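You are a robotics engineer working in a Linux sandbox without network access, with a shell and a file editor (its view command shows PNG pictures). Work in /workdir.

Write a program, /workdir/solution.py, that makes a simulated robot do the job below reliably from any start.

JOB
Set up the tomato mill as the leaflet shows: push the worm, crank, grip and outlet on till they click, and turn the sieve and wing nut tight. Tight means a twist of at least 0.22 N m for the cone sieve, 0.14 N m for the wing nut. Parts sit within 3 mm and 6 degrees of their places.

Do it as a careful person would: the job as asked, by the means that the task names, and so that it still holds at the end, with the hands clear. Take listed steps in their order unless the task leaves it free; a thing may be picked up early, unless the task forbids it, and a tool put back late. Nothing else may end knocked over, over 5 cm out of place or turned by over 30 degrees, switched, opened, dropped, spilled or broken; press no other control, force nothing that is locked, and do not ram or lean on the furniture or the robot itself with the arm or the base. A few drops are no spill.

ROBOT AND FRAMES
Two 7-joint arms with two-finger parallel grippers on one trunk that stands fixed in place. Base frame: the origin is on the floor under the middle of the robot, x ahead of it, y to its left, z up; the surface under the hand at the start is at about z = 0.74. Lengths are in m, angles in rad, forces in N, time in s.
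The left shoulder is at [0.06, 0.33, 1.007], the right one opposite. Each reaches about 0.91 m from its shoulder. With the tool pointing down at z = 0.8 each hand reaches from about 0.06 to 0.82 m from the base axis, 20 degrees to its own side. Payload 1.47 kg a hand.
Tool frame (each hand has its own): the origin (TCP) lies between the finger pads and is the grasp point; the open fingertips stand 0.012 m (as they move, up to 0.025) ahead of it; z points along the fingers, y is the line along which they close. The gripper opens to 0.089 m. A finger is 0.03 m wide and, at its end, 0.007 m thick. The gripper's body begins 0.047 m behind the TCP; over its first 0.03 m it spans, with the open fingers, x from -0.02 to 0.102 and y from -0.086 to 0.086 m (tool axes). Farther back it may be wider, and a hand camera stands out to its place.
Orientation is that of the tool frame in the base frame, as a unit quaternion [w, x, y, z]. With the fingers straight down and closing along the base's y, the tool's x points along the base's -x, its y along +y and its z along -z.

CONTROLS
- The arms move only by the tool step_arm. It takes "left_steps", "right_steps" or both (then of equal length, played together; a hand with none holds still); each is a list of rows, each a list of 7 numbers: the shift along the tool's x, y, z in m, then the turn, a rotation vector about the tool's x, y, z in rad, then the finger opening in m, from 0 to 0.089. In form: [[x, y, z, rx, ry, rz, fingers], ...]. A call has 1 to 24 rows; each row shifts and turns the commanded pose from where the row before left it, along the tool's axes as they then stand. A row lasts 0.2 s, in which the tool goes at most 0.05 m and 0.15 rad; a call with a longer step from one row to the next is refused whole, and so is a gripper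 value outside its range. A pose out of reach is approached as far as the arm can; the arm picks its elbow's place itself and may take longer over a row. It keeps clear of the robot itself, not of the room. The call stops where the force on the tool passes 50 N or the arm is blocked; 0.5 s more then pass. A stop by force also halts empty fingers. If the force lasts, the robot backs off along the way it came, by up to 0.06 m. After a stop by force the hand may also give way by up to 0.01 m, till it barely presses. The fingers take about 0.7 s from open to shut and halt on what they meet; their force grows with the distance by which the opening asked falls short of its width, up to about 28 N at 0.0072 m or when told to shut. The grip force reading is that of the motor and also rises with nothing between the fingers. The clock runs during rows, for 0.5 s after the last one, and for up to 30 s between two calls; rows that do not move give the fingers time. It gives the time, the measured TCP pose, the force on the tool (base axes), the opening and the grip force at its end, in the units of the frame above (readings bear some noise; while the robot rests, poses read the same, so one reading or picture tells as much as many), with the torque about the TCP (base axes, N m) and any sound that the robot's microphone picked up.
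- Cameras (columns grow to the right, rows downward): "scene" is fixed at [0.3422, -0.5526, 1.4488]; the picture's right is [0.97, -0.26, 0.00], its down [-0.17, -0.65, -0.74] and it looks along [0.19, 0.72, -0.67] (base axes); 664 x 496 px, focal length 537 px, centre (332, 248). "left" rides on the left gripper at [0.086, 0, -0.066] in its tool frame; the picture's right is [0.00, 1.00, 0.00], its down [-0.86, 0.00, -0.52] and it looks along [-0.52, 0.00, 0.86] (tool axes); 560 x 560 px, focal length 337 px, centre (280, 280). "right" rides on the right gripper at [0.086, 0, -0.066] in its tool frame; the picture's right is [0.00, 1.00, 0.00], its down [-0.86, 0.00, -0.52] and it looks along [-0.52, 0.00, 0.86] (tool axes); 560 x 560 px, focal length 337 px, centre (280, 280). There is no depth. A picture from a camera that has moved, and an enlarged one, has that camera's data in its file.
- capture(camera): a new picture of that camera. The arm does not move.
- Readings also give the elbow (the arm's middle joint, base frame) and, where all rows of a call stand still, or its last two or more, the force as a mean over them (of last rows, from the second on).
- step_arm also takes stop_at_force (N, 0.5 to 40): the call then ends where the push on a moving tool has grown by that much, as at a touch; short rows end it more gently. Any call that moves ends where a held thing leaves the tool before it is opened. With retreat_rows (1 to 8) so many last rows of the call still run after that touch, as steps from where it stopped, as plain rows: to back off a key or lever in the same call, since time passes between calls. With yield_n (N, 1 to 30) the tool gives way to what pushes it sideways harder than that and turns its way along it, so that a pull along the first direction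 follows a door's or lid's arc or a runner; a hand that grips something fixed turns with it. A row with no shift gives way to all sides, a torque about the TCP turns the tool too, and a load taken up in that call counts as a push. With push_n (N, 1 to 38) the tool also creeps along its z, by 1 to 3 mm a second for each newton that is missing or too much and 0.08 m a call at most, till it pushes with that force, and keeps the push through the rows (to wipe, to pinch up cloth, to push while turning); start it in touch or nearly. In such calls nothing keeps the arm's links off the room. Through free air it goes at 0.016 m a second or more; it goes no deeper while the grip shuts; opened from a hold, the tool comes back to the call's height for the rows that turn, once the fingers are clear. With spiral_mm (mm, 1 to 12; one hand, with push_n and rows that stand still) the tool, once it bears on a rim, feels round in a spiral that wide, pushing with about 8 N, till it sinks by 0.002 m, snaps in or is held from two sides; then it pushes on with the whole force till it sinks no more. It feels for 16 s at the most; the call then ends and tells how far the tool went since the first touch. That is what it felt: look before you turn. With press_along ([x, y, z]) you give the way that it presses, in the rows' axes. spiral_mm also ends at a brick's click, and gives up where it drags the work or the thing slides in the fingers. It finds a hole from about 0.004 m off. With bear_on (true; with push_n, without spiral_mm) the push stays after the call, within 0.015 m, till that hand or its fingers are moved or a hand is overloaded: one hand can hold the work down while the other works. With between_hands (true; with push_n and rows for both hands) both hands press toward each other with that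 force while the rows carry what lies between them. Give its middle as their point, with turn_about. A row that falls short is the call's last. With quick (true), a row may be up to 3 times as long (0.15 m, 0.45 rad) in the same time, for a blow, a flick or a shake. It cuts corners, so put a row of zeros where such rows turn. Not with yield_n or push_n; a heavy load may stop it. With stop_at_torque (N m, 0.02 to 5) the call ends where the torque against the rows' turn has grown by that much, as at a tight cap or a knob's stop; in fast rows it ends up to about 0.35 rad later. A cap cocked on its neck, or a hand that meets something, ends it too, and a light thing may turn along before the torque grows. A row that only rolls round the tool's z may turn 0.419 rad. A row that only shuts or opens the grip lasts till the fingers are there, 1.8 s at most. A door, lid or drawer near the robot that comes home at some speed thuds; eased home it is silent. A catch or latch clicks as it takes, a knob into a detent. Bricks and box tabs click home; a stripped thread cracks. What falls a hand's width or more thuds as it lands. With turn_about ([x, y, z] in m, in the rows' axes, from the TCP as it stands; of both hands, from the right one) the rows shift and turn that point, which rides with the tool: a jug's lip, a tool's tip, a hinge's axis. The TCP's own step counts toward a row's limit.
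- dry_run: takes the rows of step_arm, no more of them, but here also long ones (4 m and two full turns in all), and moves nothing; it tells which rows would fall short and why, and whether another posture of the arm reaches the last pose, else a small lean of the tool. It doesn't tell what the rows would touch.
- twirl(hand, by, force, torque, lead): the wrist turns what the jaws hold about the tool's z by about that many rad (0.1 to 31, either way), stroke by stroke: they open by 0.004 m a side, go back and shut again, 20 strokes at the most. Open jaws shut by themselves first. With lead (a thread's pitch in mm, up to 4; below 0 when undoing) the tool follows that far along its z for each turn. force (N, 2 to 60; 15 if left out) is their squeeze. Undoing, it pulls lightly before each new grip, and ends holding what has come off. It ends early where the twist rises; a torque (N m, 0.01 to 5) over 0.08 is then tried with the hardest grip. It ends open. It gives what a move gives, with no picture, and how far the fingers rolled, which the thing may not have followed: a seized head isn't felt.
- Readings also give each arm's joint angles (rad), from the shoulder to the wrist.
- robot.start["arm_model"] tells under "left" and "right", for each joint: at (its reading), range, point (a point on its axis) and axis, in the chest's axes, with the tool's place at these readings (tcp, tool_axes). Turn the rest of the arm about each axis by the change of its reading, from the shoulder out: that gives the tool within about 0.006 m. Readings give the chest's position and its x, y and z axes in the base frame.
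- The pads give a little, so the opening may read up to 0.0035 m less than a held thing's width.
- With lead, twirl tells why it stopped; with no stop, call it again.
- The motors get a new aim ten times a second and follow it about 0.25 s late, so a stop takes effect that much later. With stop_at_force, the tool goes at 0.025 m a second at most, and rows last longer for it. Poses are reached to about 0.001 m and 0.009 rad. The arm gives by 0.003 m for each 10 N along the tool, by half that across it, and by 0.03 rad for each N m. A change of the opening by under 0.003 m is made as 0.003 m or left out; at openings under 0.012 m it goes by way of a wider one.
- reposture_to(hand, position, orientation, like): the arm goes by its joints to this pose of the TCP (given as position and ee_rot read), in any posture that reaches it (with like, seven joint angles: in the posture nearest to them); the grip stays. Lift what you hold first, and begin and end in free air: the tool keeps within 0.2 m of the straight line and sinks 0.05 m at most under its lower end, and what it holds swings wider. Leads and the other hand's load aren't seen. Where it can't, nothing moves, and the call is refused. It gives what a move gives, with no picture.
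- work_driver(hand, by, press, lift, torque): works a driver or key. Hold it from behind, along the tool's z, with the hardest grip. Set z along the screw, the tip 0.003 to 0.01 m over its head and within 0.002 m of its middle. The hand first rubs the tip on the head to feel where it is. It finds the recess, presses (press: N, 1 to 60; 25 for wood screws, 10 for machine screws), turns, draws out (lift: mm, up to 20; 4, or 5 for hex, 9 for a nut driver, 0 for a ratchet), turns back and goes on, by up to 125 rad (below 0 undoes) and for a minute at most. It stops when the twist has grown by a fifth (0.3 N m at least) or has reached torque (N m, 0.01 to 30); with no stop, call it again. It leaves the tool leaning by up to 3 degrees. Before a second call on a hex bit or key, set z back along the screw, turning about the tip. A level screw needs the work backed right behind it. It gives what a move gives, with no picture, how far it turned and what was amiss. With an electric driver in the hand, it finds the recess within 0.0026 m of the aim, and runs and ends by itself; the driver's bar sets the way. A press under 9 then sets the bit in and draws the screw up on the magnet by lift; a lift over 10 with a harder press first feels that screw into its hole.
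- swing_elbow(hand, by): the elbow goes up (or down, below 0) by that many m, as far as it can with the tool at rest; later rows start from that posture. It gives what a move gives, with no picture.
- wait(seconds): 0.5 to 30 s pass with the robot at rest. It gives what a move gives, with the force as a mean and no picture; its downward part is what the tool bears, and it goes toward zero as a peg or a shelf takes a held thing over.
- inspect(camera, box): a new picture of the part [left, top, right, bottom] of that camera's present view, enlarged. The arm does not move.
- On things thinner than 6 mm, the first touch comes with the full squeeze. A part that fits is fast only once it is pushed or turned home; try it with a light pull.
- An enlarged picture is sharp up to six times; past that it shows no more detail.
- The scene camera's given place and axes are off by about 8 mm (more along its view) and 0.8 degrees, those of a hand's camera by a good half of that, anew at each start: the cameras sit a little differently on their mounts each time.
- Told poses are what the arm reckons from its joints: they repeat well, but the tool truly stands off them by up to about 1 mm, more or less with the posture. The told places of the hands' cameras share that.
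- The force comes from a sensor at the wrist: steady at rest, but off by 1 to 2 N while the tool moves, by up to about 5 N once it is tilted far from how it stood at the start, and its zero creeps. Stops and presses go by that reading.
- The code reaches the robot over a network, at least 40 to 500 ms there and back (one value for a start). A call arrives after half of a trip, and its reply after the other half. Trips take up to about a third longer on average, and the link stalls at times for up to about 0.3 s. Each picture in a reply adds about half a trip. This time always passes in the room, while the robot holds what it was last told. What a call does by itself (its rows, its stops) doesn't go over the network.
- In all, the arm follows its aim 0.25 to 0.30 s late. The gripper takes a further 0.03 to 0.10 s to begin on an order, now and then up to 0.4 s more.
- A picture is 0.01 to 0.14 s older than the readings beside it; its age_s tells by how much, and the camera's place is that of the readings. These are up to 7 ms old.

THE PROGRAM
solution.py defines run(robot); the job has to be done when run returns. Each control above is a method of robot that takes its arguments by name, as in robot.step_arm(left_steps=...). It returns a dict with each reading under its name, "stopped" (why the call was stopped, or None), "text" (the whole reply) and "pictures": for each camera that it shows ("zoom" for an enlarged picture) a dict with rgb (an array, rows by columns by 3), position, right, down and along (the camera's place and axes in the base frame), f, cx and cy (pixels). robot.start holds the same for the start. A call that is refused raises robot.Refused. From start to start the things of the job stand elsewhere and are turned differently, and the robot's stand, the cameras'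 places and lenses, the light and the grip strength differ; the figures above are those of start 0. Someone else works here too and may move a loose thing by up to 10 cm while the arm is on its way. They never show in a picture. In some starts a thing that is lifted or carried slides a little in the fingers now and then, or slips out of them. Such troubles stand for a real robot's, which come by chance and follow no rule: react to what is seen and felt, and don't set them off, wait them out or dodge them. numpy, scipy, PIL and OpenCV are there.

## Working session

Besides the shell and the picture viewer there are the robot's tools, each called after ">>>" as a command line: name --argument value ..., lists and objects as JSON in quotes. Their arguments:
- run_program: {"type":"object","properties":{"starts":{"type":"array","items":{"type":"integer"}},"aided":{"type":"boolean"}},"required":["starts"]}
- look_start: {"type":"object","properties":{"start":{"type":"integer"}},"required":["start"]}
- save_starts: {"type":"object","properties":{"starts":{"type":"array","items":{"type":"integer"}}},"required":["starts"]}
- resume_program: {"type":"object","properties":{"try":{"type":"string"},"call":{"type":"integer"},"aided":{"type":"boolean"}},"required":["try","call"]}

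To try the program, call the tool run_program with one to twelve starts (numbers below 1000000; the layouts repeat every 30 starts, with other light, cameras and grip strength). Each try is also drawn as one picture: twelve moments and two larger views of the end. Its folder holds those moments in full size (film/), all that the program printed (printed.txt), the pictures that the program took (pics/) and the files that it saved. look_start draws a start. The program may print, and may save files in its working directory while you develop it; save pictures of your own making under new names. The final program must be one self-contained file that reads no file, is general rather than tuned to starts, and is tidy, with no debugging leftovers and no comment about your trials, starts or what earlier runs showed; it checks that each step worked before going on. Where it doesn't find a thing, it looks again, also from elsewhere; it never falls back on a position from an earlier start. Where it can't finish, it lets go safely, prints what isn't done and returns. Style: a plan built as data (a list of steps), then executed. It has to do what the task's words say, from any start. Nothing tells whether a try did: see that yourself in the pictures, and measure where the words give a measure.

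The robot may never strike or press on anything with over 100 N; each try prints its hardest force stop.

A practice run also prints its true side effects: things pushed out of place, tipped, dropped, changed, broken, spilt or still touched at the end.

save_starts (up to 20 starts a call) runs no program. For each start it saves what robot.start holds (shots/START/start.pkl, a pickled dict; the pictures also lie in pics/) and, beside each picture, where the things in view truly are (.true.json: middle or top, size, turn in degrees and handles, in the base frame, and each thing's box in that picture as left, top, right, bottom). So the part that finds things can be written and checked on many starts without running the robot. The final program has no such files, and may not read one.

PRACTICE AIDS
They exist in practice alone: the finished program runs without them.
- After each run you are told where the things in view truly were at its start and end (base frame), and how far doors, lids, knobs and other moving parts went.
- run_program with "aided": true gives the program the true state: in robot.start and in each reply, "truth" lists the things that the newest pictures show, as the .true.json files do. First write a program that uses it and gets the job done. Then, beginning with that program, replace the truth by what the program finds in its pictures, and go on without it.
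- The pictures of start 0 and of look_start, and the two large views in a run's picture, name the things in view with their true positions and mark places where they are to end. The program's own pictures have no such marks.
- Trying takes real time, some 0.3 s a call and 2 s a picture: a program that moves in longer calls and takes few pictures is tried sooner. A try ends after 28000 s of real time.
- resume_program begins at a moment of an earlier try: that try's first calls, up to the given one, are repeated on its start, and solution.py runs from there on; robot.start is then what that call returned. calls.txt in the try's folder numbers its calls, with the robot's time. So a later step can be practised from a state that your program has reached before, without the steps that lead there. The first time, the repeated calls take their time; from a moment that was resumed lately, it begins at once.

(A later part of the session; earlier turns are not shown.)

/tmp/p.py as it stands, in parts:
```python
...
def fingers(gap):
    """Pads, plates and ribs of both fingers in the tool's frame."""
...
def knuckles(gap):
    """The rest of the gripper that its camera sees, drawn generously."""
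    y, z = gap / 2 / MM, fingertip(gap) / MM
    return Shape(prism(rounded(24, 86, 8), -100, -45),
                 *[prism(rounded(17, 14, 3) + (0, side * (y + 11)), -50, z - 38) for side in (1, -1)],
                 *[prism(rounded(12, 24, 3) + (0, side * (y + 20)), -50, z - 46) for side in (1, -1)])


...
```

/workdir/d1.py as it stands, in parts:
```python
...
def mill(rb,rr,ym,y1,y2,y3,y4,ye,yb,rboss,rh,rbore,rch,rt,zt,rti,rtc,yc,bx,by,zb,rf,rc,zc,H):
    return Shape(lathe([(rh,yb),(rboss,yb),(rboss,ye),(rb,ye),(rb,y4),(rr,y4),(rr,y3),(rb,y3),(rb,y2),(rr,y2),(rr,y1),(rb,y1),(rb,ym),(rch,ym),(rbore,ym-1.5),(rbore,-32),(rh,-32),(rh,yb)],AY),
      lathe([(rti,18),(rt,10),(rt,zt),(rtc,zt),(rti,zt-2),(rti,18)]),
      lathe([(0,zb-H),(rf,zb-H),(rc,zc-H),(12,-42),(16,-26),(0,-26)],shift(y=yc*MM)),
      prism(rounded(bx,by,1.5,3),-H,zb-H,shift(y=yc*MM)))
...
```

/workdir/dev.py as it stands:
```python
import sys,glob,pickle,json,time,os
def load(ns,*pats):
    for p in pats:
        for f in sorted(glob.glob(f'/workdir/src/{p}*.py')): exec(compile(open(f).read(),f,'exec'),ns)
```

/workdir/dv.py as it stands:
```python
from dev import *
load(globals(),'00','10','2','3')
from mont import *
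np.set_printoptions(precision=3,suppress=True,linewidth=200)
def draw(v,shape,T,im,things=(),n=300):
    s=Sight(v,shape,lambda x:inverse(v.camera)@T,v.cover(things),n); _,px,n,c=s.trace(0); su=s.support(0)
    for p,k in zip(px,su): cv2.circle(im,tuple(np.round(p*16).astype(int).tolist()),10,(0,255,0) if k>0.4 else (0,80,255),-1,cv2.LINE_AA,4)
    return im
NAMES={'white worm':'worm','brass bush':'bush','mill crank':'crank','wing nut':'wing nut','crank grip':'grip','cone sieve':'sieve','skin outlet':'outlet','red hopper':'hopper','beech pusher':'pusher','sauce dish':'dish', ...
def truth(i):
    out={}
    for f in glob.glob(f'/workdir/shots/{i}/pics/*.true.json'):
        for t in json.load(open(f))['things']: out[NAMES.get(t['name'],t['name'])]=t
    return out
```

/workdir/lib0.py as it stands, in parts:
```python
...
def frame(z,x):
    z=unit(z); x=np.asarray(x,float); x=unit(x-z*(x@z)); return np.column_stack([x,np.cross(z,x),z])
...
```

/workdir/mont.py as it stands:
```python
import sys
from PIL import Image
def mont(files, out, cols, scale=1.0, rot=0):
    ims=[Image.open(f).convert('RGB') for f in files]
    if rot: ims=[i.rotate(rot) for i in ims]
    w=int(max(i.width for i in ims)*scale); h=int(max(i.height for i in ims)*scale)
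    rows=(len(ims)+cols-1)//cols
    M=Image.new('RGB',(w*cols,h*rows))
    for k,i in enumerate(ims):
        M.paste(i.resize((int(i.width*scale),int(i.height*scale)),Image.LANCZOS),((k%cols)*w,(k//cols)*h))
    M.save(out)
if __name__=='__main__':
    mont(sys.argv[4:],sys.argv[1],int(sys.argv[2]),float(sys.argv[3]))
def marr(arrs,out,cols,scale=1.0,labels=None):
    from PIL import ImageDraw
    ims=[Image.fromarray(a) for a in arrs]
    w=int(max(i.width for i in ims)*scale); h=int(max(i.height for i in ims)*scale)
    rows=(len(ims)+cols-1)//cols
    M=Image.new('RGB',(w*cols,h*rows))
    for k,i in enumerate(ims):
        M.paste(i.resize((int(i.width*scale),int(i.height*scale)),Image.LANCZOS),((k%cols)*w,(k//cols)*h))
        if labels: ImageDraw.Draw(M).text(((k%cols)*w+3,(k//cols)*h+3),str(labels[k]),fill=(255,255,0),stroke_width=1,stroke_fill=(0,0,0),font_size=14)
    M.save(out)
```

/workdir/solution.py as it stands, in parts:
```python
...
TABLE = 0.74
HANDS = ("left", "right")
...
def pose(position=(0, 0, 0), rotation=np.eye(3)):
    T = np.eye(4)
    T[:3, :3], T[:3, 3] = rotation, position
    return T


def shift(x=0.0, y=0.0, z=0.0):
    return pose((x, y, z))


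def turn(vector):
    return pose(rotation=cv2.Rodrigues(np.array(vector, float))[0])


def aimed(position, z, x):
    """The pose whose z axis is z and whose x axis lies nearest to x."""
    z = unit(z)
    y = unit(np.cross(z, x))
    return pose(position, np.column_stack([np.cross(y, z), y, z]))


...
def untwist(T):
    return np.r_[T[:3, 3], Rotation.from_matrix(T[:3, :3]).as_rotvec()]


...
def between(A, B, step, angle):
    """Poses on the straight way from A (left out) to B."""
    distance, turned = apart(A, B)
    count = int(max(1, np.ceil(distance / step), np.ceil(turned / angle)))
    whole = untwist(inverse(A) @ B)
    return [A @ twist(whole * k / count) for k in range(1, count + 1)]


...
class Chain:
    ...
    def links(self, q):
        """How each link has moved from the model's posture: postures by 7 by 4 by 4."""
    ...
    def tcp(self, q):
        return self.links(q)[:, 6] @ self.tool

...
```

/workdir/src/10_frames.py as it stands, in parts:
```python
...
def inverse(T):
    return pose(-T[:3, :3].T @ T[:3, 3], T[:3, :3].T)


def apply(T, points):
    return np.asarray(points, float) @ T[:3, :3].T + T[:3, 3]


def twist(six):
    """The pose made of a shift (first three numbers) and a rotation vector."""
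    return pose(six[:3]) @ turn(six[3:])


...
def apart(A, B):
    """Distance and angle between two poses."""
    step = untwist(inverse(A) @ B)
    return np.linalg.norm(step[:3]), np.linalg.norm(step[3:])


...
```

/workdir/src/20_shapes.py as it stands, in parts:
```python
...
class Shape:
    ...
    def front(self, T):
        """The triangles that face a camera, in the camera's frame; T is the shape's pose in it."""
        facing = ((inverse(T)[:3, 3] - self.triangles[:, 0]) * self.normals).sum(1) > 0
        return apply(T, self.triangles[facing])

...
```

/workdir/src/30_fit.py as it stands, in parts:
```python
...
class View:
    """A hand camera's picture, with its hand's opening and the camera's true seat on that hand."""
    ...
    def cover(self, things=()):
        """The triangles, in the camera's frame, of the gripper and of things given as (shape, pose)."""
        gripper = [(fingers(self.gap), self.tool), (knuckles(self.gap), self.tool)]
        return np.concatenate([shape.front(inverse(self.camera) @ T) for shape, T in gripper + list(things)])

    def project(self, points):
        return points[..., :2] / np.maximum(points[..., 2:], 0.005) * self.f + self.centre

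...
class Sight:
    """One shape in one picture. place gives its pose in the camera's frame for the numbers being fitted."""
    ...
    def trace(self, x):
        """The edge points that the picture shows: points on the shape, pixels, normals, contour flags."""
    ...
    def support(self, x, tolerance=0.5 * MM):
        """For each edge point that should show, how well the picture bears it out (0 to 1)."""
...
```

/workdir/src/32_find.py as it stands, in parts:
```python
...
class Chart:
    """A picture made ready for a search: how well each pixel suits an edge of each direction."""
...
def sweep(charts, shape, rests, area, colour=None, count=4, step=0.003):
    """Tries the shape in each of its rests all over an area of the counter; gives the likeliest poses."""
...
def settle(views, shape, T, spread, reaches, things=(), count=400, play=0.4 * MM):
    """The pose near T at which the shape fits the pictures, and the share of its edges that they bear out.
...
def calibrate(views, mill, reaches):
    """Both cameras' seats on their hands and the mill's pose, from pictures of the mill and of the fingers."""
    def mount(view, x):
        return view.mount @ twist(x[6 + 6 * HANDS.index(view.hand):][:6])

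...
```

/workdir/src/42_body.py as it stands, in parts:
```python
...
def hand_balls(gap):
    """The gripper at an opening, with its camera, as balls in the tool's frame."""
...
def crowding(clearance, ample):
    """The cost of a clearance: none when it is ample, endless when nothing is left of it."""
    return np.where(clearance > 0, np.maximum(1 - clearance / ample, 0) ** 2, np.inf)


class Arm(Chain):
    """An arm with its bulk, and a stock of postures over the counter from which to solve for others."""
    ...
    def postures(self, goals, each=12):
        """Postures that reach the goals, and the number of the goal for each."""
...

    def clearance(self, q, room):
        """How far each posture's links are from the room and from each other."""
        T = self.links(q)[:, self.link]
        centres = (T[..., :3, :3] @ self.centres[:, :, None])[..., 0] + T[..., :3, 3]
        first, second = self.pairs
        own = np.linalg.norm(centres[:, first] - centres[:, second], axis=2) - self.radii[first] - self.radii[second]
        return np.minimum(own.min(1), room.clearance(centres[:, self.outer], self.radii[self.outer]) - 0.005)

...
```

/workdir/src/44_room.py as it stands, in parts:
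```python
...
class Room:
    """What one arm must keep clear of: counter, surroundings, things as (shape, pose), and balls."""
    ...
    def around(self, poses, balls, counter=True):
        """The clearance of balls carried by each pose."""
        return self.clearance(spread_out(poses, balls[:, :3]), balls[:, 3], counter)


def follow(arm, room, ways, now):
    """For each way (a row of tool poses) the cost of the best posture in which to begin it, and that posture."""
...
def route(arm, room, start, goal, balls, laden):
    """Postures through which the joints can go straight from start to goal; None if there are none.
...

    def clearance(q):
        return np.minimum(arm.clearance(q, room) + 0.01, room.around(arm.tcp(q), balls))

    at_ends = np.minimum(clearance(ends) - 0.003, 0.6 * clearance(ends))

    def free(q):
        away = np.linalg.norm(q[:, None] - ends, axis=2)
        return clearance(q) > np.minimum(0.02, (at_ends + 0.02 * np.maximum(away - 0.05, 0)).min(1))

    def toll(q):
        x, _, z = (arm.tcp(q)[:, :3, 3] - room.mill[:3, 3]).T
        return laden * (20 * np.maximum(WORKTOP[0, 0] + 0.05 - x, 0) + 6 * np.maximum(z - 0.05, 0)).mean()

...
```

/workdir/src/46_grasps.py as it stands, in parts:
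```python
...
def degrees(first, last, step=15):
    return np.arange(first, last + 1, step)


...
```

```bash
cd /workdir && cat > t4.py <<'E'
from dv import *
CAL=pickle.load(open('cal.pkl','rb')); I=[]
for i in (0,1,2,6,7,8):
    s=pickle.load(open(f'shots/{i}/start.pkl','rb')); mo,m=CAL[i]
    v=View(s['pictures']['left'],'left',OPEN,mo[0]); im=v.rgb.copy()
    def ln(a,b,c):
        for p in v.project(apply(inverse(v.camera),np.linspace(a,b,14)+[*m[:2,3],0])): cv2.circle(im,tuple(np.round(p*16).astype(int).tolist()),10,c,-1,cv2.LINE_AA,4)
    ln([-.9,.49,0],[-.1,.49,0],(0,0,255)); ln([.4,.49,.74],[.4,.49,1.0],(255,0,0)); ln([-.305,.475,.74],[.39,.475,.74],(0,255,0)); ln([.39,-.2,.74],[.39,.475,.74],(0,255,0))
    I.append(im[:,280:])
marr(I,'v/m1.png',6,1.15)
E
python t4.py
```

```text
(no output)
```

View /workdir/v/m1.png

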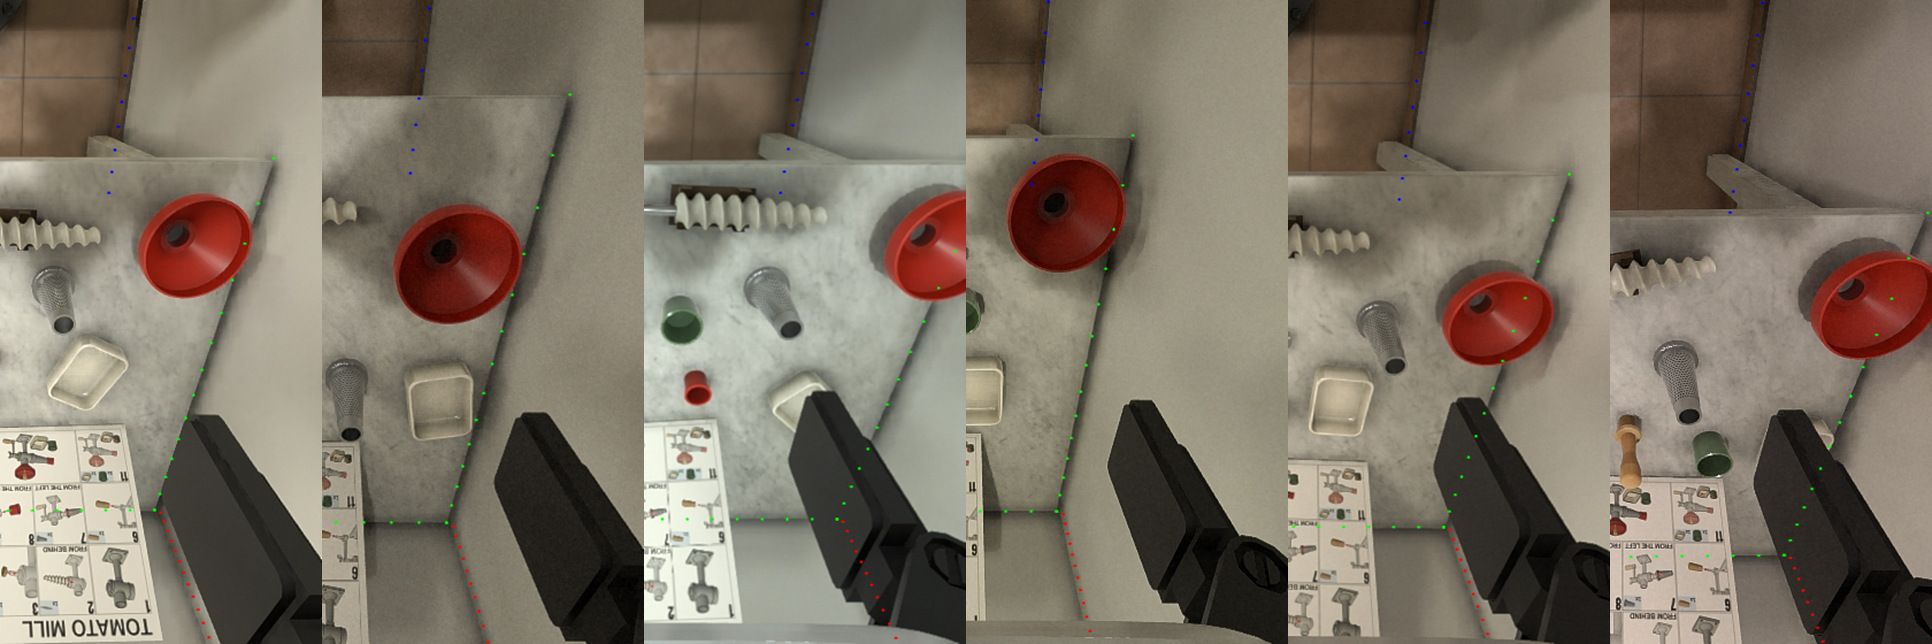

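```bash
cd /workdir && python - <<'E'
s=open('src/44_room.py').read()
old=s[s.index('    def clearance(q):'):s.index('    def toll')]
s=s.replace(old,'''    def clearance(q):
        return np.stack([arm.clearance(q, room) + 0.01, room.around(arm.tcp(q), balls)], 1)

    at_ends = np.minimum(clearance(ends) - 0.001, 0.7 * clearance(ends))

    def free(q):
        away = np.linalg.norm(q[:, None] - ends, axis=2)[..., None]
        return (clearance(q) > np.minimum(0.02, (at_ends + 0.02 * np.maximum(away - 0.05, 0)).min(1))).all(1)

''')
open('src/44_room.py','w').write(s)
E
cat > src/50_rig.py <<'E'
# ---------------------------------------------------------------- the robot

class Setback(Exception):
    """Something did not go as planned; the step may be tried again."""


class Rig:
    """The robot's controls in terms of poses, with the newest readings."""

    def __init__(self, robot):
        self.robot, self.readings = robot, dict(robot.start)
        chest = pose(robot.start["chest position"], np.array(robot.start["chest axes"]).T)
        self.arms = {hand: Arm(hand, robot.start["arm_model"][hand], chest) for hand in HANDS}
        self.mounts = dict.fromkeys(HANDS, CAMERA)
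        self.asked = dict.fromkeys(HANDS, OPEN)
        self.trim = dict.fromkeys(HANDS, np.eye(4))

    def call(self, control, **arguments):
        try:
            reply = getattr(self.robot, control)(**arguments)
        except self.robot.Refused as refusal:
            raise Setback(f"{control} was refused: {refusal}") from None
        self.readings.update(reply)
        return reply

    def joints(self, hand):
        return np.array(self.readings[hand + "_joint angles"])

    def gap(self, hand):
        return round(float(np.clip(self.readings[hand + "_finger_gap"], 0, OPEN)), 4)

    def force(self, hand):
        return np.array(self.readings[hand + "_contact_force"])

    def torque(self, hand):
        return np.array(self.readings[hand + "_wrist_torque"])

    def tool(self, hand):
        rotation = Rotation.from_quat(np.roll(self.readings[hand + "_ee_rot"], -1)).as_matrix()
        return self.trim[hand] @ pose(self.readings[hand + "_position"], rotation)

    def rest(self):
        return self.call("wait", seconds=0.5)

    def rows(self, hand, steps, **options):
        rows = [[*map(float, step), float(self.asked[hand])] for step in steps]
        return self.call("step_arm", **{hand + "_steps": rows}, **options)

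    def glide(self, hand, *goals, pace=0.02, spin=0.1, **options):
        """Moves the tool straight through the goals, by pace (m) and spin (rad) a row at most."""
        poses = [self.tool(hand)]
        for goal in goals:
            poses += between(poses[-1], goal, pace, spin)
        steps = [untwist(inverse(a) @ b) for a, b in zip(poses, poses[1:])]
        for first in range(0, len(steps), 24):
            reply = self.rows(hand, steps[first:first + 24], **options)
            if reply["stopped"]:
                break
        return reply

    def grip(self, hand, opening):
        self.asked[hand] = min(max(opening, 0.0), OPEN)
        return self.rows(hand, [np.zeros(6)])

    def swing(self, hand, q):
        """Goes straight by the joints to a posture, in legs over which the tool's path bends little."""
        arm, now = self.arms[hand], self.joints(hand)
        places = arm.tcp(np.linspace(now, q, 21))[:, :3, 3]
        bend = np.linalg.norm(places - np.linspace(places[0], places[-1], 21), axis=1).max()
        if bend > 0.15 or places[:, 2].min() < places[[0, -1], 2].min() - 0.035:
            reply = self.swing(hand, (now + q) / 2)
            return reply if reply["stopped"] else self.swing(hand, q)
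        goal = arm.tcp(q)[0]
        quaternion = np.roll(Rotation.from_matrix(goal[:3, :3]).as_quat(), 1)
        return self.call("reposture_to", hand=hand, position=goal[:3, 3].tolist(), orientation=quaternion.tolist(),
                         like=q.tolist())

    def picture(self, hand, point=None, radius=None):
        """The hand camera's whole view, or the part of it round a point; None if the point is out of view."""
        if point is None:
            picture = self.call("capture", camera=hand)["pictures"][hand]
        else:
            whole = self.robot.start["pictures"][hand]
            size = min(whole["rgb"].shape[:2])
            x, y, z = apply(inverse(self.tool(hand) @ self.mounts[hand]), point)
            middle = np.array([x, y]) / max(z, 0.01) * whole["f"] + (whole["cx"], whole["cy"])
            half = int(np.clip(radius / max(z, 0.01) * whole["f"], size / 12, size / 2))
            if (np.abs(middle - size / 2) > size / 2 + half / 2).any():
                return None
            left, top = np.clip(middle - half, 0, size - 2 * half).astype(int).tolist()
            reply = self.call("inspect", camera=hand, box=[left, top, left + 2 * half, top + 2 * half])
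            picture = reply["pictures"]["zoom"]
        view = View(picture, hand, self.gap(hand), self.mounts[hand])
        self.trim[hand] = view.tool @ inverse(self.tool(hand)) @ self.trim[hand]
        return view


E
cat > src/55_bench.py <<'E'
# ---------------------------------------------------------------- the bench: what stands where

def other(hand):
    return HANDS[1 - HANDS.index(hand)]


def load_balls(part, T):
    """A part as small balls, in the frame in which T gives its pose."""
    points = apply(T, part.shape.skin[::len(part.shape.skin) // 250 + 1])
    return np.c_[points, np.full(len(points), 0.002)]


def viewpoints(target, distance, azimuths, elevations):
    """Camera poses that look at the target from the given directions (degrees), rolled every way."""
    poses = []
    for azimuth, elevation in np.radians(list(itertools.product(azimuths, elevations))):
        out = np.array([np.cos(azimuth) * np.cos(elevation), np.sin(azimuth) * np.cos(elevation), np.sin(elevation)])
        level = aimed(target + distance * out, -out, (-np.sin(azimuth), np.cos(azimuth), 0))
        poses += [level @ turn(Z * roll) for roll in np.radians(degrees(0, 330, 30))]
    return np.array(poses)


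class Bench:
    """Knows where the mill and its parts are, and moves the arms among them."""

    def __init__(self, rig):
        self.rig = rig
        self.mill = None
        self.fixtures = []      # (shape, pose) of the mill, the leaflet and the worm's rest
        self.poses = {}         # of the parts that no hand holds
        self.held = {}          # for a hand, its part and the part's pose in the tool's frame

    def things(self, *but):
        return self.fixtures + [(part.shape, T) for part, T in self.poses.items() if part not in but]

    def carried(self, hand):
        """The hand with its load, as balls in the tool's frame."""
        balls = hand_balls(self.rig.gap(hand))
        return np.concatenate([balls, load_balls(*self.held[hand])]) if hand in self.held else balls

    def room(self, things, beside=None):
        """The room with the given things in it, and with the arm of the hand named by beside."""
        if beside is None:
            return Room(self.mill, things)
        arm, hand = self.rig.arms[beside], self.carried(beside)[::2]
        return Room(self.mill, things, np.concatenate([np.c_[arm.bulk(self.rig.joints(beside))[0], arm.radii],
                                                       np.c_[apply(self.rig.tool(beside), hand[:, :3]), hand[:, 3]]]))

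    def travel(self, hand, q, make_way=True):
        """Takes an arm to a posture. The other arm is parked first if it is in the way."""
        rig, arm = self.rig, self.rig.arms[hand]
        if make_way and self.in_the_way(hand, np.linspace(rig.joints(hand), q, 8)[1:]):
            self.park(other(hand))
        path = route(arm, self.room(self.things(), other(hand)), rig.joints(hand), q, self.carried(hand),
                     hand in self.held)
        if path is None:
            raise Setback(f"the {hand} arm finds no free way")
        for posture in path:
            reply = rig.swing(hand, posture)
            if reply["stopped"]:
                raise Setback(f"the {hand} arm stopped on its way: {reply['stopped']}")
        rig.rest()

    def in_the_way(self, hand, q):
        """Whether the other arm is near this one in any of the postures."""
        arm, second = self.rig.arms[hand], self.rig.arms[other(hand)]
        bulk = np.concatenate([*arm.bulk(q), arm.tcp(q)[:, :3, 3]])
        beside = np.concatenate([*second.bulk(self.rig.joints(other(hand))), [self.rig.tool(other(hand))[:3, 3]]])
        return cdist(bulk, beside).min() < 0.2

    def park(self, hand):
        side = 1 if hand == "left" else -1
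        y = min(0.4 * side, self.mill[1, 3] + 0.33)
        poses = [aimed((x, y, z), (lean, 0, -1), (np.cos(roll), np.sin(roll), 0)) for x in (0.27, 0.32)
                 for z in (1.1, 1.16) for lean in (0, 0.3) for roll in np.radians(degrees(0, 315, 45))]
        self.go_to_any(hand, np.array(poses), make_way=False)

    def go_to_any(self, hand, tools, costs=0.0, make_way=True):
        """Takes the hand to the handiest of the tool poses; gives that pose's number."""
        room = self.room(self.things(), None if make_way else other(hand))
        costs = costs + crowding(room.around(tools, self.carried(hand)) - 0.015, 0.025)
        fitting = np.flatnonzero(np.isfinite(costs))
        reach, q = follow(self.rig.arms[hand], room, tools[fitting, None], self.rig.joints(hand))
        if not np.isfinite(reach).any():
            raise Setback(f"the {hand} hand cannot get where it is needed")
        best = np.argmin(costs[fitting] + reach)
        self.travel(hand, q[best], make_way)
        return fitting[best]

    def look_from(self, hand, cameras, costs=0.0, make_way=True):
        return self.go_to_any(hand, cameras @ inverse(self.rig.mounts[hand]), costs, make_way)


E
python - <<'E'
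s=open('/workdir/src/42_body.py').read()
s=s.replace('''    def clearance(self, q, room):
        """How far each posture's links are from the room and from each other."""
        T = self.links(q)[:, self.link]
        centres = (T[..., :3, :3] @ self.centres[:, :, None])[..., 0] + T[..., :3, 3]
''','''    def bulk(self, q):
        """The centres of the arm's balls in each posture."""
        T = self.links(q)[:, self.link]
        return (T[..., :3, :3] @ self.centres[:, :, None])[..., 0] + T[..., :3, 3]

    def clearance(self, q, room):
        """How far each posture's links are from the room and from each other."""
        centres = self.bulk(q)
''')
open('/workdir/src/42_body.py','w').write(s)
s=open('/workdir/src/50_rig.py').read()
s=s.replace('''        self.mounts = dict''','''        self.first_pictures = robot.start["pictures"]
        self.mounts = dict''').replace('whole = self.robot.start["pictures"][hand]','whole = self.first_pictures[hand]')
open('/workdir/src/50_rig.py','w').write(s)
E
cat > devtail.py <<'E'
# ======== development harness
import sys,pickle,time,traceback,types
from PIL import Image
NC=[0]; T00=time.time()
def P(*a): print(f'[{NC[0]:3d}]',*a)
_call=Rig.call
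def _logged(self,control,**kw):
    t=time.time()
    try: r=_call(self,control,**kw)
    except Setback as e: NC[0]+=1; P('REFUSED',e); raise
    NC[0]+=1
    if VERB and control not in('capture','inspect'):
        h=kw.get('hand') or next((h for h in HANDS if h+'_steps' in kw),None) or getattr(self,'_h','left'); self._h=h
        o={k:v for k,v in kw.items() if k not in('hand','position','orientation','like','left_steps','right_steps')}
        extra=''
        if 'like' in kw: extra='dq %.2f'%np.abs(self.joints(h)-kw['like']).max()
        snd=[l for l in r['text'].split('\n') if not l.startswith(('t:','left_','right_','chest','truth'))]
        print(f'    {NC[0]} t={r["t"]} {control} {h[0]} {o or ""} p={(self.tool(h)[:3,3]-ORG)*1000} F={self.force(h)} M={self.torque(h)} g={self.gap(h)*1000:.1f}/{r[h+"_gripper_force"]} {extra} {r["stopped"] or ""} {" | ".join(snd)[:400]}')
    return r
Rig.call=_logged
VERB=True; ORG=np.zeros(3)
def draw(v,shape,T,im=None,things=(),n=400):
    im=v.rgb.copy() if im is None else im
    s=Sight(v,shape,lambda x:inverse(v.camera)@T,v.cover(things),n); _,px,n,c=s.trace(0); su=s.support(0)
    for p,k in zip(px,su): cv2.circle(im,tuple(np.round(p*16).astype(int).tolist()),10,(0,255,0) if k>0.4 else (0,80,255),-1,cv2.LINE_AA,4)
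    return im
def saveim(im,name): Image.fromarray(im).save(f'{NC[0]:03d}_{name}.jpg',quality=88)
BYNAME={p.name:p for p in PARTS}
def snapshot(b,tag):
    shapes={id(v):k for k,v in globals().items() if isinstance(v,Shape)}
    r=b.rig
    pickle.dump(dict(n=NC[0],start=START[0],mounts=r.mounts,asked=r.asked,trim=r.trim,readings={k:v for k,v in r.readings.items() if k!='pictures'},mill=b.mill,fixtures=[(shapes[id(s)],T) for s,T in b.fixtures],poses={p.name:T for p,T in b.poses.items()},held={h:(v[0].name,)+tuple(v[1:]) for h,v in b.held.items()},mounted=[p.name for p in getattr(b,'mounted',[])]),open(f'state_{NC[0]}.pkl','wb')); P('SNAPSHOT',tag,f'real {time.time()-T00:.0f}s cpu {time.process_time():.0f}s')
START=[None]
def begin(robot,state=None,cls=None):
    sys.stdout=open('log.txt','w',buffering=1); np.set_printoptions(precision=2,suppress=True,linewidth=220)
    cls=cls or Bench
    if state is None:
        START[0]={k:v for k,v in robot.start.items()}; return cls(Rig(robot))
    S=pickle.load(open(state,'rb')); START[0]=S['start']; NC[0]=S['n']
    rig=Rig(types.SimpleNamespace(start=S['start'])); rig.robot=robot; rig.mounts,rig.asked,rig.trim=S['mounts'],S['asked'],S['trim']; rig.readings=S['readings']
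    b=cls(rig); b.mill=S['mill']; b.fixtures=[(globals()[k],T) for k,T in S['fixtures']]; b.poses={BYNAME[k]:T for k,T in S['poses'].items()}; b.held={h:(BYNAME[v[0]],)+v[1:] for h,v in S['held'].items()}; b.mounted=[BYNAME[k] for k in S['mounted']]
    ORG[:]=b.mill[:3,3]
    return b
def rel(b,T,ref=np.eye(4)):
    R=b.mill@ref; return np.r_[(b.mill[:3,:3].T@(T[:3,3]-R[:3,3]))*1000,np.degrees(Rotation.from_matrix(T[:3,:3]@R[:3,:3].T).as_rotvec())]
E
cat > e2.py <<'E'
def run(robot):
    b=begin(robot); rig=b.rig
    V=[View(rig.first_pictures[h],h,rig.gap(h),CAMERA) for h in HANDS]
    R=[settle(V,MILL,T,(.01,.01,.001,1e-4,1e-4,.01),(12,8,6,4,3,2),play=.005) for v in V for T in sweep([Chart(v,())],MILL,[shift(z=TABLE+AXIS_HEIGHT)],((.35,-.4),(.9,.6)),None,2)]
    b.mill,s=calibrate(V,max(R,key=lambda r:r[1])[0],(14,10,7,5,3,2,1)); P(b.mill[:3,3]*1000,s); ORG[:]=b.mill[:3,3]
    for v in V: rig.mounts[v.hand]=v.mount
    b.fixtures=[(MILL,b.mill)]; m=b.mill
    R=[settle(V,LEAFLET,T,(.01,.01,.001,1e-4,.01,.05),(10,6,4,2),b.fixtures) for T in sweep([Chart(v,b.fixtures) for v in V],LEAFLET,[shift(z=TABLE)@turn(Z*a) for a in np.arange(-.15,.16,.015)],(m[:2,3]+(.07,-.08),m[:2,3]+(.24,.24)),count=6)]
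    b.fixtures.append((LEAFLET,max(R,key=lambda r:r[1])[0]))
    out=[]
    def keep(h,tag,*a):
        v=rig.picture(h,*a); out.append((h,tag,rig.readings['pictures']['zoom' if a else h],rig.gap(h))); return v
    for h,y,az in(('left',.27,(90,135,180)),('right',-.08,(270,225,180))):
        b.look_from(h,viewpoints(apply(m,(-.08,y,-.13)),.40,[180],[80,90])); keep(h,'over')
        for a,e,d in((az[0],45,.24),(az[1],70,.24),(az[2],35,.25),(az[1],30,.3),(az[0],80,.22)):
            C=viewpoints(apply(m,(0,0,-.01)),d,[a],[e]); now=rig.tool(h)@rig.mounts[h]
            b.look_from(h,C,1.5*np.abs(C[:,:3,0]@now[:3,0])); keep(h,'full'); keep(h,'zoom',apply(m,(0,0,0)),.075)
        for g in (.06,.04,.025,.006,OPEN): rig.grip(h,g); keep(h,'fing')
        b.park(h)
    pickle.dump(out,open('views.pkl','wb')); snapshot(b,'end'); print(rig.readings['text'])
E
cat > mk.sh <<'E'
#!/bin/bash
cd /workdir; cat src/[0-8]*.py devtail.py $1 > solution.py; python -m py_compile solution.py
E
chmod +x mk.sh; ./mk.sh e2.py
```

```text
(no output)
```

>>> run_program --starts '[0]' --aided true

```text
start 0: the program ran to its end; ended at 90 s after 75 calls; force stops 0; side effects: none; picture: runs/006_start0/film.png
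truly, at the start (base frame, m): brass bush middle [0.642, -0.152, 0.745], turned -152.0 degrees; red hopper middle [0.436, 0.39, 0.778], turned 28.0 degrees; beech pusher middle [0.498, -0.118, 0.796], turned 177.0 degrees; sauce dish middle [0.657, 0.298, 0.758], turned 63.0 degrees; skin cup middle [0.721, 0.121, 0.763], turned 150.0 degrees; white worm middle [0.431, 0.171, 0.766], turned 88.0 degrees; cone sieve middle [0.515, 0.238, 0.794], turned 110.0 degrees; skin outlet middle [0.631, 0.141, 0.759], turned -26.0 degrees; mill crank middle [0.501, -0.019, 0.752], turned -9.0 degrees; wing nut middle [0.377, -0.178, 0.753], turned 72.0 degrees; crank grip middle [0.706, -0.129, 0.768], turned -20.0 degrees; oak stave middle [0.545, -0.249, 0.801], turned -180.0 degrees; worm rest middle [0.43, 0.16, 0.751], turned -92.0 degrees
truly, at the end (base frame, m): brass bush middle [0.642, -0.152, 0.745], turned -152.0 degrees; red hopper middle [0.436, 0.39, 0.778], turned 28.0 degrees; beech pusher middle [0.498, -0.118, 0.796], turned 177.0 degrees; sauce dish middle [0.657, 0.298, 0.758], turned 63.0 degrees; skin cup middle [0.721, 0.121, 0.763], turned 150.0 degrees; white worm middle [0.431, 0.171, 0.766], turned 88.0 degrees; cone sieve middle [0.515, 0.238, 0.794], turned 110.0 degrees; skin outlet middle [0.631, 0.141, 0.759], turned -26.0 degrees; mill crank middle [0.501, -0.019, 0.752], turned -9.0 degrees; wing nut middle [0.377, -0.178, 0.753], turned 72.0 degrees; crank grip middle [0.706, -0.129, 0.768], turned -20.0 degrees; worm rest middle [0.43, 0.16, 0.751], turned -92.0 degrees; oak spacer middle [0.425, -0.37, 0.755], turned 90.0 degrees; oak spacer middle [0.418, -0.45, 0.755], turned 90.0 degrees; oak stave middle [0.545, -0.301, 0.801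], turned -180.0 degrees; oak stave middle [0.545, -0.249, 0.801], turned -180.0 degrees
```

```bash
cd /workdir && cut -c1-250 runs/006_start0/log.txt; tail -3 runs/006_start0/calls.txt
```

```text
[  0] [651.73  18.66 868.21] 0.5028806866658267
    1 t=6.4 reposture_to l  p=[-253.23  161.74  485.09] F=[-0.2 -0.3 -0.1] M=[ 0.04 -0.03  0.02] g=88.9/0.0 dq 0.01  
    2 t=9.1 reposture_to l  p=[-173.63  271.14  168.09] F=[-0.4 -0.2  0. ] M=[ 0.02 -0.05  0.01] g=88.9/0.0 dq 0.03  
    3 t=10.3 wait l {'seconds': 0.5} p=[-173.43  270.74  168.39] F=[-0.5 -0.3  0.2] M=[ 0.04 -0.04  0.04] g=88.9/0.0   
    5 t=13.5 reposture_to l  p=[  0.16  77.24 125.7 ] F=[0. 0. 0.] M=[ 0.   -0.01 -0.01] g=88.9/0.1 dq 0.03  
    6 t=14.7 wait l {'seconds': 0.5} p=[  0.06  77.34 125.3 ] F=[ 0.  -0.1 -0.1] M=[ 0.   -0.01  0.  ] g=88.9/0.0   
    9 t=17.3 reposture_to l  p=[-74.62  25.44 124.14] F=[-0.4  0.4 -0.1] M=[-0.05 -0.06 -0.04] g=88.9/0.1 dq 0.07  
    10 t=18.5 wait l {'seconds': 0.5} p=[-74.52  25.44 124.14] F=[-0.5  0.3  0.3] M=[-0.03 -0.03 -0.02] g=88.9/0.1   
    13 t=22.5 reposture_to l  p=[-142.69   35.69   66.62] F=[-1.2 -0.1  0.3] M=[ 0.01 -0.02  0.08] g=88.9/0.0 dq 0.02  
    14 t=23.7 wait l {'seconds': 0.5} p=[-142.49   35.49   66.42] F=[-1.2 -0.1  0.3] M=[ 0.02 -0.02  0.08] g=88.9/0.1   
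    17 t=27.4 reposture_to l  p=[-160.26  111.6    78.12] F=[-0.9  0.   0.1] M=[ 0.   -0.02  0.05] g=88.9/0.1 dq 0.05  
    18 t=28.5 wait l {'seconds': 0.5} p=[-160.27  111.3    77.92] F=[-0.9 -0.1  0. ] M=[ 0.   -0.03  0.04] g=88.9/0.0   
    21 t=31.8 reposture_to l  p=[  7.22 226.29   0.69] F=[-0.5  0.   0. ] M=[-0.01 -0.05 -0.01] g=88.9/0.1 dq 0.01  
    22 t=34.5 reposture_to l  p=[  0.29  61.74 111.81] F=[-0.5  0.1  0.2] M=[ 0.02 -0.06  0.04] g=88.9/0.1 dq 0.07  
    23 t=35.6 wait l {'seconds': 0.5} p=[  0.29  61.74 111.91] F=[-0.4 -0.2  0.5] M=[ 0.07 -0.05  0.04] g=88.9/0.1   
    26 t=37.4 step_arm l  p=[  0.12  62.03 111.72] F=[-0.4  0.   0.5] M=[ 0.05 -0.05  0.03] g=60.1/0.0   left joints allow a turn about the tool's z of: [1.222, -4.887]
    28 t=38.8 step_arm l  p=[  0.11  61.94 111.72] F=[-0.3  0.   0.4] M=[ 0.05 -0.04  0.03] g=40.0/0.1   left joints allow a turn about the tool's z of: [1.222, -4.887]
    30 t=40.1 step_arm l  p=[  0.12  61.83 111.72] F=[-0.4  0.   0.4] M=[ 0.04 -0.05  0.03] g=24.9/0.1   left joints allow a turn about the tool's z of: [1.222, -4.887]
    32 t=41.5 step_arm l  p=[  0.11  61.94 111.72] F=[-0.4  0.   0.5] M=[ 0.05 -0.05  0.03] g=5.9/0.1   left joints allow a turn about the tool's z of: [1.222, -4.887]
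    34 t=43.2 step_arm l  p=[  0.11  62.03 111.72] F=[-0.3 -0.1  0.5] M=[ 0.06 -0.04  0.03] g=88.9/0.0   left joints allow a turn about the tool's z of: [1.222, -4.887]
    36 t=46.1 reposture_to l  p=[-344.07  280.27  376.05] F=[ 0.1  0.  -0.1] M=[0. 0. 0.] g=88.9/0.2 dq 0.05  
    37 t=47.7 reposture_to l  p=[-331.35  329.73  232.57] F=[ 0.  -0.3 -0.2] M=[0.04 0.   0.  ] g=88.9/0.1 dq 0.03  
    38 t=48.9 wait l {'seconds': 0.5} p=[-331.45  329.83  232.27] F=[ 0.1 -0.1  0.3] M=[0.01 0.01 0.  ] g=88.9/0.1   
    39 t=50.7 reposture_to r  p=[-113.23 -110.86  167.89] F=[ 0.1 -0.2  0. ] M=[0.04 0.03 0.01] g=88.9/0.2 dq 0.05  
    40 t=51.8 wait r {'seconds': 0.5} p=[-114.13 -111.46  167.89] F=[-0.2 -0.2 -0.1] M=[ 0.05  0.   -0.01] g=88.9/0.1   
    42 t=54.5 reposture_to r  p=[ -31.66 -110.74   74.41] F=[ 0.6 -1.2 -0.4] M=[0.15 0.08 0.18] g=88.9/0.0 dq 0.06  
    43 t=55.6 wait r {'seconds': 0.5} p=[ -31.56 -110.64   74.71] F=[ 0.5 -1.2 -0.2] M=[0.13 0.09 0.16] g=88.9/0.1   
    46 t=58.0 reposture_to r  p=[-22.6  -67.73 114.01] F=[ 0.  -0.8 -0.2] M=[0.13 0.05 0.01] g=88.9/0.2 dq 0.05  
    47 t=59.1 wait r {'seconds': 0.5} p=[-22.6  -68.03 113.71] F=[ 0.  -0.8 -0.2] M=[0.12 0.06 0.01] g=88.9/0.0   
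    50 t=62.2 reposture_to r  p=[-100.82   -0.19  104.66] F=[ 0.1 -0.2 -0.1] M=[0.03 0.02 0.02] g=88.9/0.1 dq 0.02  
    51 t=63.3 wait r {'seconds': 0.5} p=[-100.72   -0.39  104.36] F=[ 0.1 -0.2  0. ] M=[0.02 0.01 0.02] g=88.9/0.0   
    54 t=66.7 reposture_to r  p=[-297.79  -92.54  -78.66] F=[ 0.  -0.7  0. ] M=[ 0.1   0.02 -0.02] g=88.9/0.1 dq 0.04  
    55 t=69.0 reposture_to r  p=[-105.19 -151.59   73.63] F=[ 0.4 -1.3 -0.3] M=[0.12 0.08 0.13] g=88.9/0.0 dq 0.05  
    56 t=70.1 wait r {'seconds': 0.5} p=[-105.49 -151.19   73.33] F=[ 0.3 -1.4 -0.4] M=[0.14 0.07 0.14] g=88.9/0.0   
    59 t=73.6 reposture_to r  p=[-131.86  -41.5   -32.57] F=[ 0.  -0.8 -0.3] M=[0.13 0.03 0.02] g=88.9/0.1 dq 0.02  
    60 t=76.1 reposture_to r  p=[-35.96 -21.39 107.62] F=[ 0.1 -0.1  0.1] M=[0.02 0.04 0.02] g=88.9/0.1 dq 0.02  
    61 t=77.3 wait r {'seconds': 0.5} p=[-35.76 -21.39 106.82] F=[ 0.2 -0.2 -0.2] M=[0.03 0.02 0.03] g=88.9/0.1   
    64 t=78.9 step_arm r  p=[-36.09 -21.45 106.5 ] F=[ 0.3 -0.3 -0.1] M=[0.03 0.05 0.04] g=60.1/0.1   right joints allow a turn about the tool's z of: [2.094, -4.363]
    66 t=80.6 step_arm r  p=[-35.89 -21.35 106.5 ] F=[ 0.4 -0.2 -0.2] M=[0.03 0.05 0.04] g=40.0/0.0   right joints allow a turn about the tool's z of: [2.094, -4.363]
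    68 t=82.0 step_arm r  p=[-36.09 -21.35 106.5 ] F=[ 0.3 -0.2 -0.2] M=[0.03 0.04 0.04] g=24.9/0.0   right joints allow a turn about the tool's z of: [2.094, -4.363]
    70 t=83.3 step_arm r  p=[-35.89 -21.45 106.5 ] F=[ 0.3 -0.2 -0.2] M=[0.04 0.03 0.04] g=5.9/0.1   right joints allow a turn about the tool's z of: [2.094, -4.363]
    72 t=85.0 step_arm r  p=[-35.99 -21.35 106.5 ] F=[ 0.4 -0.2 -0.1] M=[0.03 0.06 0.04] g=88.9/0.0   right joints allow a turn about the tool's z of: [2.094, -4.363]
    74 t=88.5 reposture_to r  p=[-331.   -418.86  291.25] F=[-0.1  0.1  0.4] M=[ 0.   -0.01  0.01] g=88.9/0.1 dq 0.02  
    75 t=89.7 wait r {'seconds': 0.5} p=[-331.   -418.96  291.35] F=[-0.2  0.1  0.3] M=[-0.01 -0.02  0.01] g=88.9/0.0   
[ 75] SNAPSHOT end real 78s cpu 7s
t: 89.7
left_position: [0.32, 0.3489, 1.1001]
left_ee_rot: [-0.001, -0.706, 0.708, 0.001]
left_contact_force: [0.1, 0.1, 0.0]
left_mean force: [0.18, 0.04, 0.05]
left_wrist_torque: [-0.01, 0.01, 0.0]
left_finger_gap: 0.0889
left_gripper_force: 0.1
left_joint angles: [-0.229, -0.731, 0.096, 2.272, 0.065, 1.6, -1.73]
left_elbow: [-0.0922, 0.2902, 1.2598]
right_position: [0.3208, -0.3997, 1.1603]
right_ee_rot: [0.0, 0.709, -0.705, 0.001]
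right_contact_force: [-0.2, 0.1, 0.3]
right_mean force: [-0.11, 0.08, 0.34]
right_wrist_torque: [-0.01, -0.02, 0.01]
right_finger_gap: 0.0889
right_gripper_force: 0.0
right_joint angles: [-0.042, -0.642, -0.127, 2.039, -0.079, 1.74, 1.408]
right_elbow: [-0.074, -0.3309, 1.2729]
chest position: [0.0, 0.0, 1.007]
chest axes: [[1.0, 0.0, 0.0], [0.0, 1.0, 0.0], [0.0, 0.0, 1.0]]
73 85.2 s capture
74 88.5 s reposture_to
75 89.7 s wait
```

```bash
cd /workdir && cat > c2.py <<'E'
from dv import *
np.set_printoptions(precision=2)
D=pickle.load(open('runs/006_start0/views.pkl','rb')); S=pickle.load(open('runs/006_start0/state_75.pkl','rb'))
def mo(v): return untwist(inverse(CAMERA)@v.mount)*1000
V=[View(p,h,g,S['mounts'][h]) for h,t,p,g in D if t in('zoom','full','over')]
grp=[]; 
for v in V: grp.append(len(set(grp))-1 if grp and apart(v.tool,V[len(grp)-1].tool)[0]<.002 else len(set(grp)))
sp=np.r_[[.005]*3+[.01]*3,[.005]*3+[.01]*3,[.005,.005,.002,1e-4,1e-4,.01],np.tile([.0004]*3+[.0003]*3,max(grp)+1)]
def pl(k,v):
    o=6*HANDS.index(v.hand)
    return lambda x: inverse(pose(x[18+6*k:21+6*k])@v.tool@turn(x[21+6*k:24+6*k])@v.mount@twist(x[o:o+6]))@S['mill']@twist(x[12:18])
REF={}
for h in HANDS:
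    SS=[Sight(v,MILL,pl(k,v),v.cover(),700) for k,v in zip(grp,V) if v.hand==h]
    x,s=fit(SS,sp,(4,3,2,1,.7,.5)); o=6*HANDS.index(h); REF[h]=S['mounts'][h]@twist(x[o:o+6])
    print(h,s,'mount',untwist(inverse(CAMERA)@REF[h])*1000,'mill',untwist(S['mill']@twist(x[12:18]))*1000); r=x[18:].reshape(-1,6)*1000; print(r[r.any(1)])
for name,sel in (('all',lambda i,t:True),('full only',lambda i,t:t in('full','over')),('over+2',lambda i,t:i%16 in(0,1,2,5,6)),('over+2b',lambda i,t:i%16 in(0,3,4,7,8)),('over+1+fing',lambda i,t:i%16 in(0,2,13)),('fing',lambda i,t:t=='fing')):
    V=[View(p,h,g,S['mounts'][h]) for i,(h,t,p,g) in enumerate(D) if sel(i,t)]
    m,s=calibrate(V,S['mill'],(5,3,2,1,.7)); print(name,len(V),untwist(m)*1000,mo(V[0]),mo(V[-1]))
pickle.dump(REF,open('ref0.pkl','wb'))
I=[]
for h,t,p,g in D:
    if t=='fing':
        v=View(p,h,g,REF[h]); s_=Sight(v,fingers(g),lambda x:inverse(v.mount),knuckles(g).front(inverse(v.mount)),500); im=cv2.resize(((v.rgb/255)**.55*255).astype(np.uint8),None,fx=2,fy=2,interpolation=cv2.INTER_CUBIC)
        for q,k in zip(s_.trace(0)[1],s_.support(0)): cv2.circle(im,tuple(np.round((q*2+.5)*16).astype(int).tolist()),12,(0,255,0) if k>.4 else (255,0,255),-1,cv2.LINE_AA,4)
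        I.append(im[560:,110:1010])
marr([I[k] for k in(0,2,8,9)],'v/m1.png',2)
E
python c2.py
```

```text
left 0.6779610709931095 mount [-0.23 -0.49 11.03  2.63  4.93  0.31] mill [650.36  18.8  870.98  -0.01  -0.01  -0.03]
[[-0.15  0.35 -0.28  0.05 -0.09  0.05]
 [ 0.16 -0.21  0.19  0.01  0.01 -0.02]
 [ 0.14 -0.2  -0.17 -0.07  0.09 -0.01]
 [-0.17 -0.08 -0.18 -0.06 -0.04 -0.03]
 [-0.06  0.39  0.18  0.03  0.   -0.01]
 [ 0.1  -0.27  0.15  0.04  0.02  0.02]]
right 0.6402409369755332 mount [-0.29  3.16 -0.82 -1.74 -1.73 -6.01] mill [650.22  18.1  869.95   0.01  -0.01  -0.37]
[[-0.05 -0.53  0.15  0.07 -0.06  0.04]
 [ 0.15  0.12 -0.14 -0.04  0.03 -0.03]
 [ 0.23 -0.08  0.01 -0.01 -0.1  -0.06]
 [-0.16  0.21 -0.1  -0.02  0.06 -0.  ]
 [-0.18  0.29 -0.09  0.01  0.04  0.05]
 [ 0.02 -0.01  0.11 -0.01  0.02 -0.01]]
all 32 [650.51  18.38 869.52   0.04  -0.01  -1.22] [-0.15 -0.86 12.01  1.75  4.93  0.89] [-0.3   3.02  0.36 -1.03 -1.48 -5.57]
full only 12 [650.63  18.33 869.71   0.01  -0.04  -0.89] [-0.09 -0.87 12.05  1.72  4.7   1.41] [-0.29  2.89  0.55 -1.67 -1.52 -5.28]
over+2 10 [650.7   18.35 869.79   0.01  -0.05   0.67] [-0.36 -0.98 12.14  0.74  6.85  0.11] [-0.44  2.98  0.47 -1.3  -0.09 -5.49]
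over+2b 10 [650.71  18.34 869.66   0.02  -0.    -1.25] [-0.03 -0.87 12.1   1.64  3.81  1.06] [-0.24  2.8   0.55 -2.87 -1.57 -4.77]
over+1+fing 6 [650.28  18.45 869.31   0.01  -0.02  -0.71] [-0.03 -1.02 12.27  0.71  3.98  1.43] [-0.33  2.97  0.44 -2.2  -1.44 -5.97]
fing 10 [650.25  18.35 868.74   0.    -0.02  -2.4 ] [-0.26 -0.8  11.88  2.1   5.94  0.63] [-0.27  3.08  0.26 -1.28 -1.7  -5.27]
```

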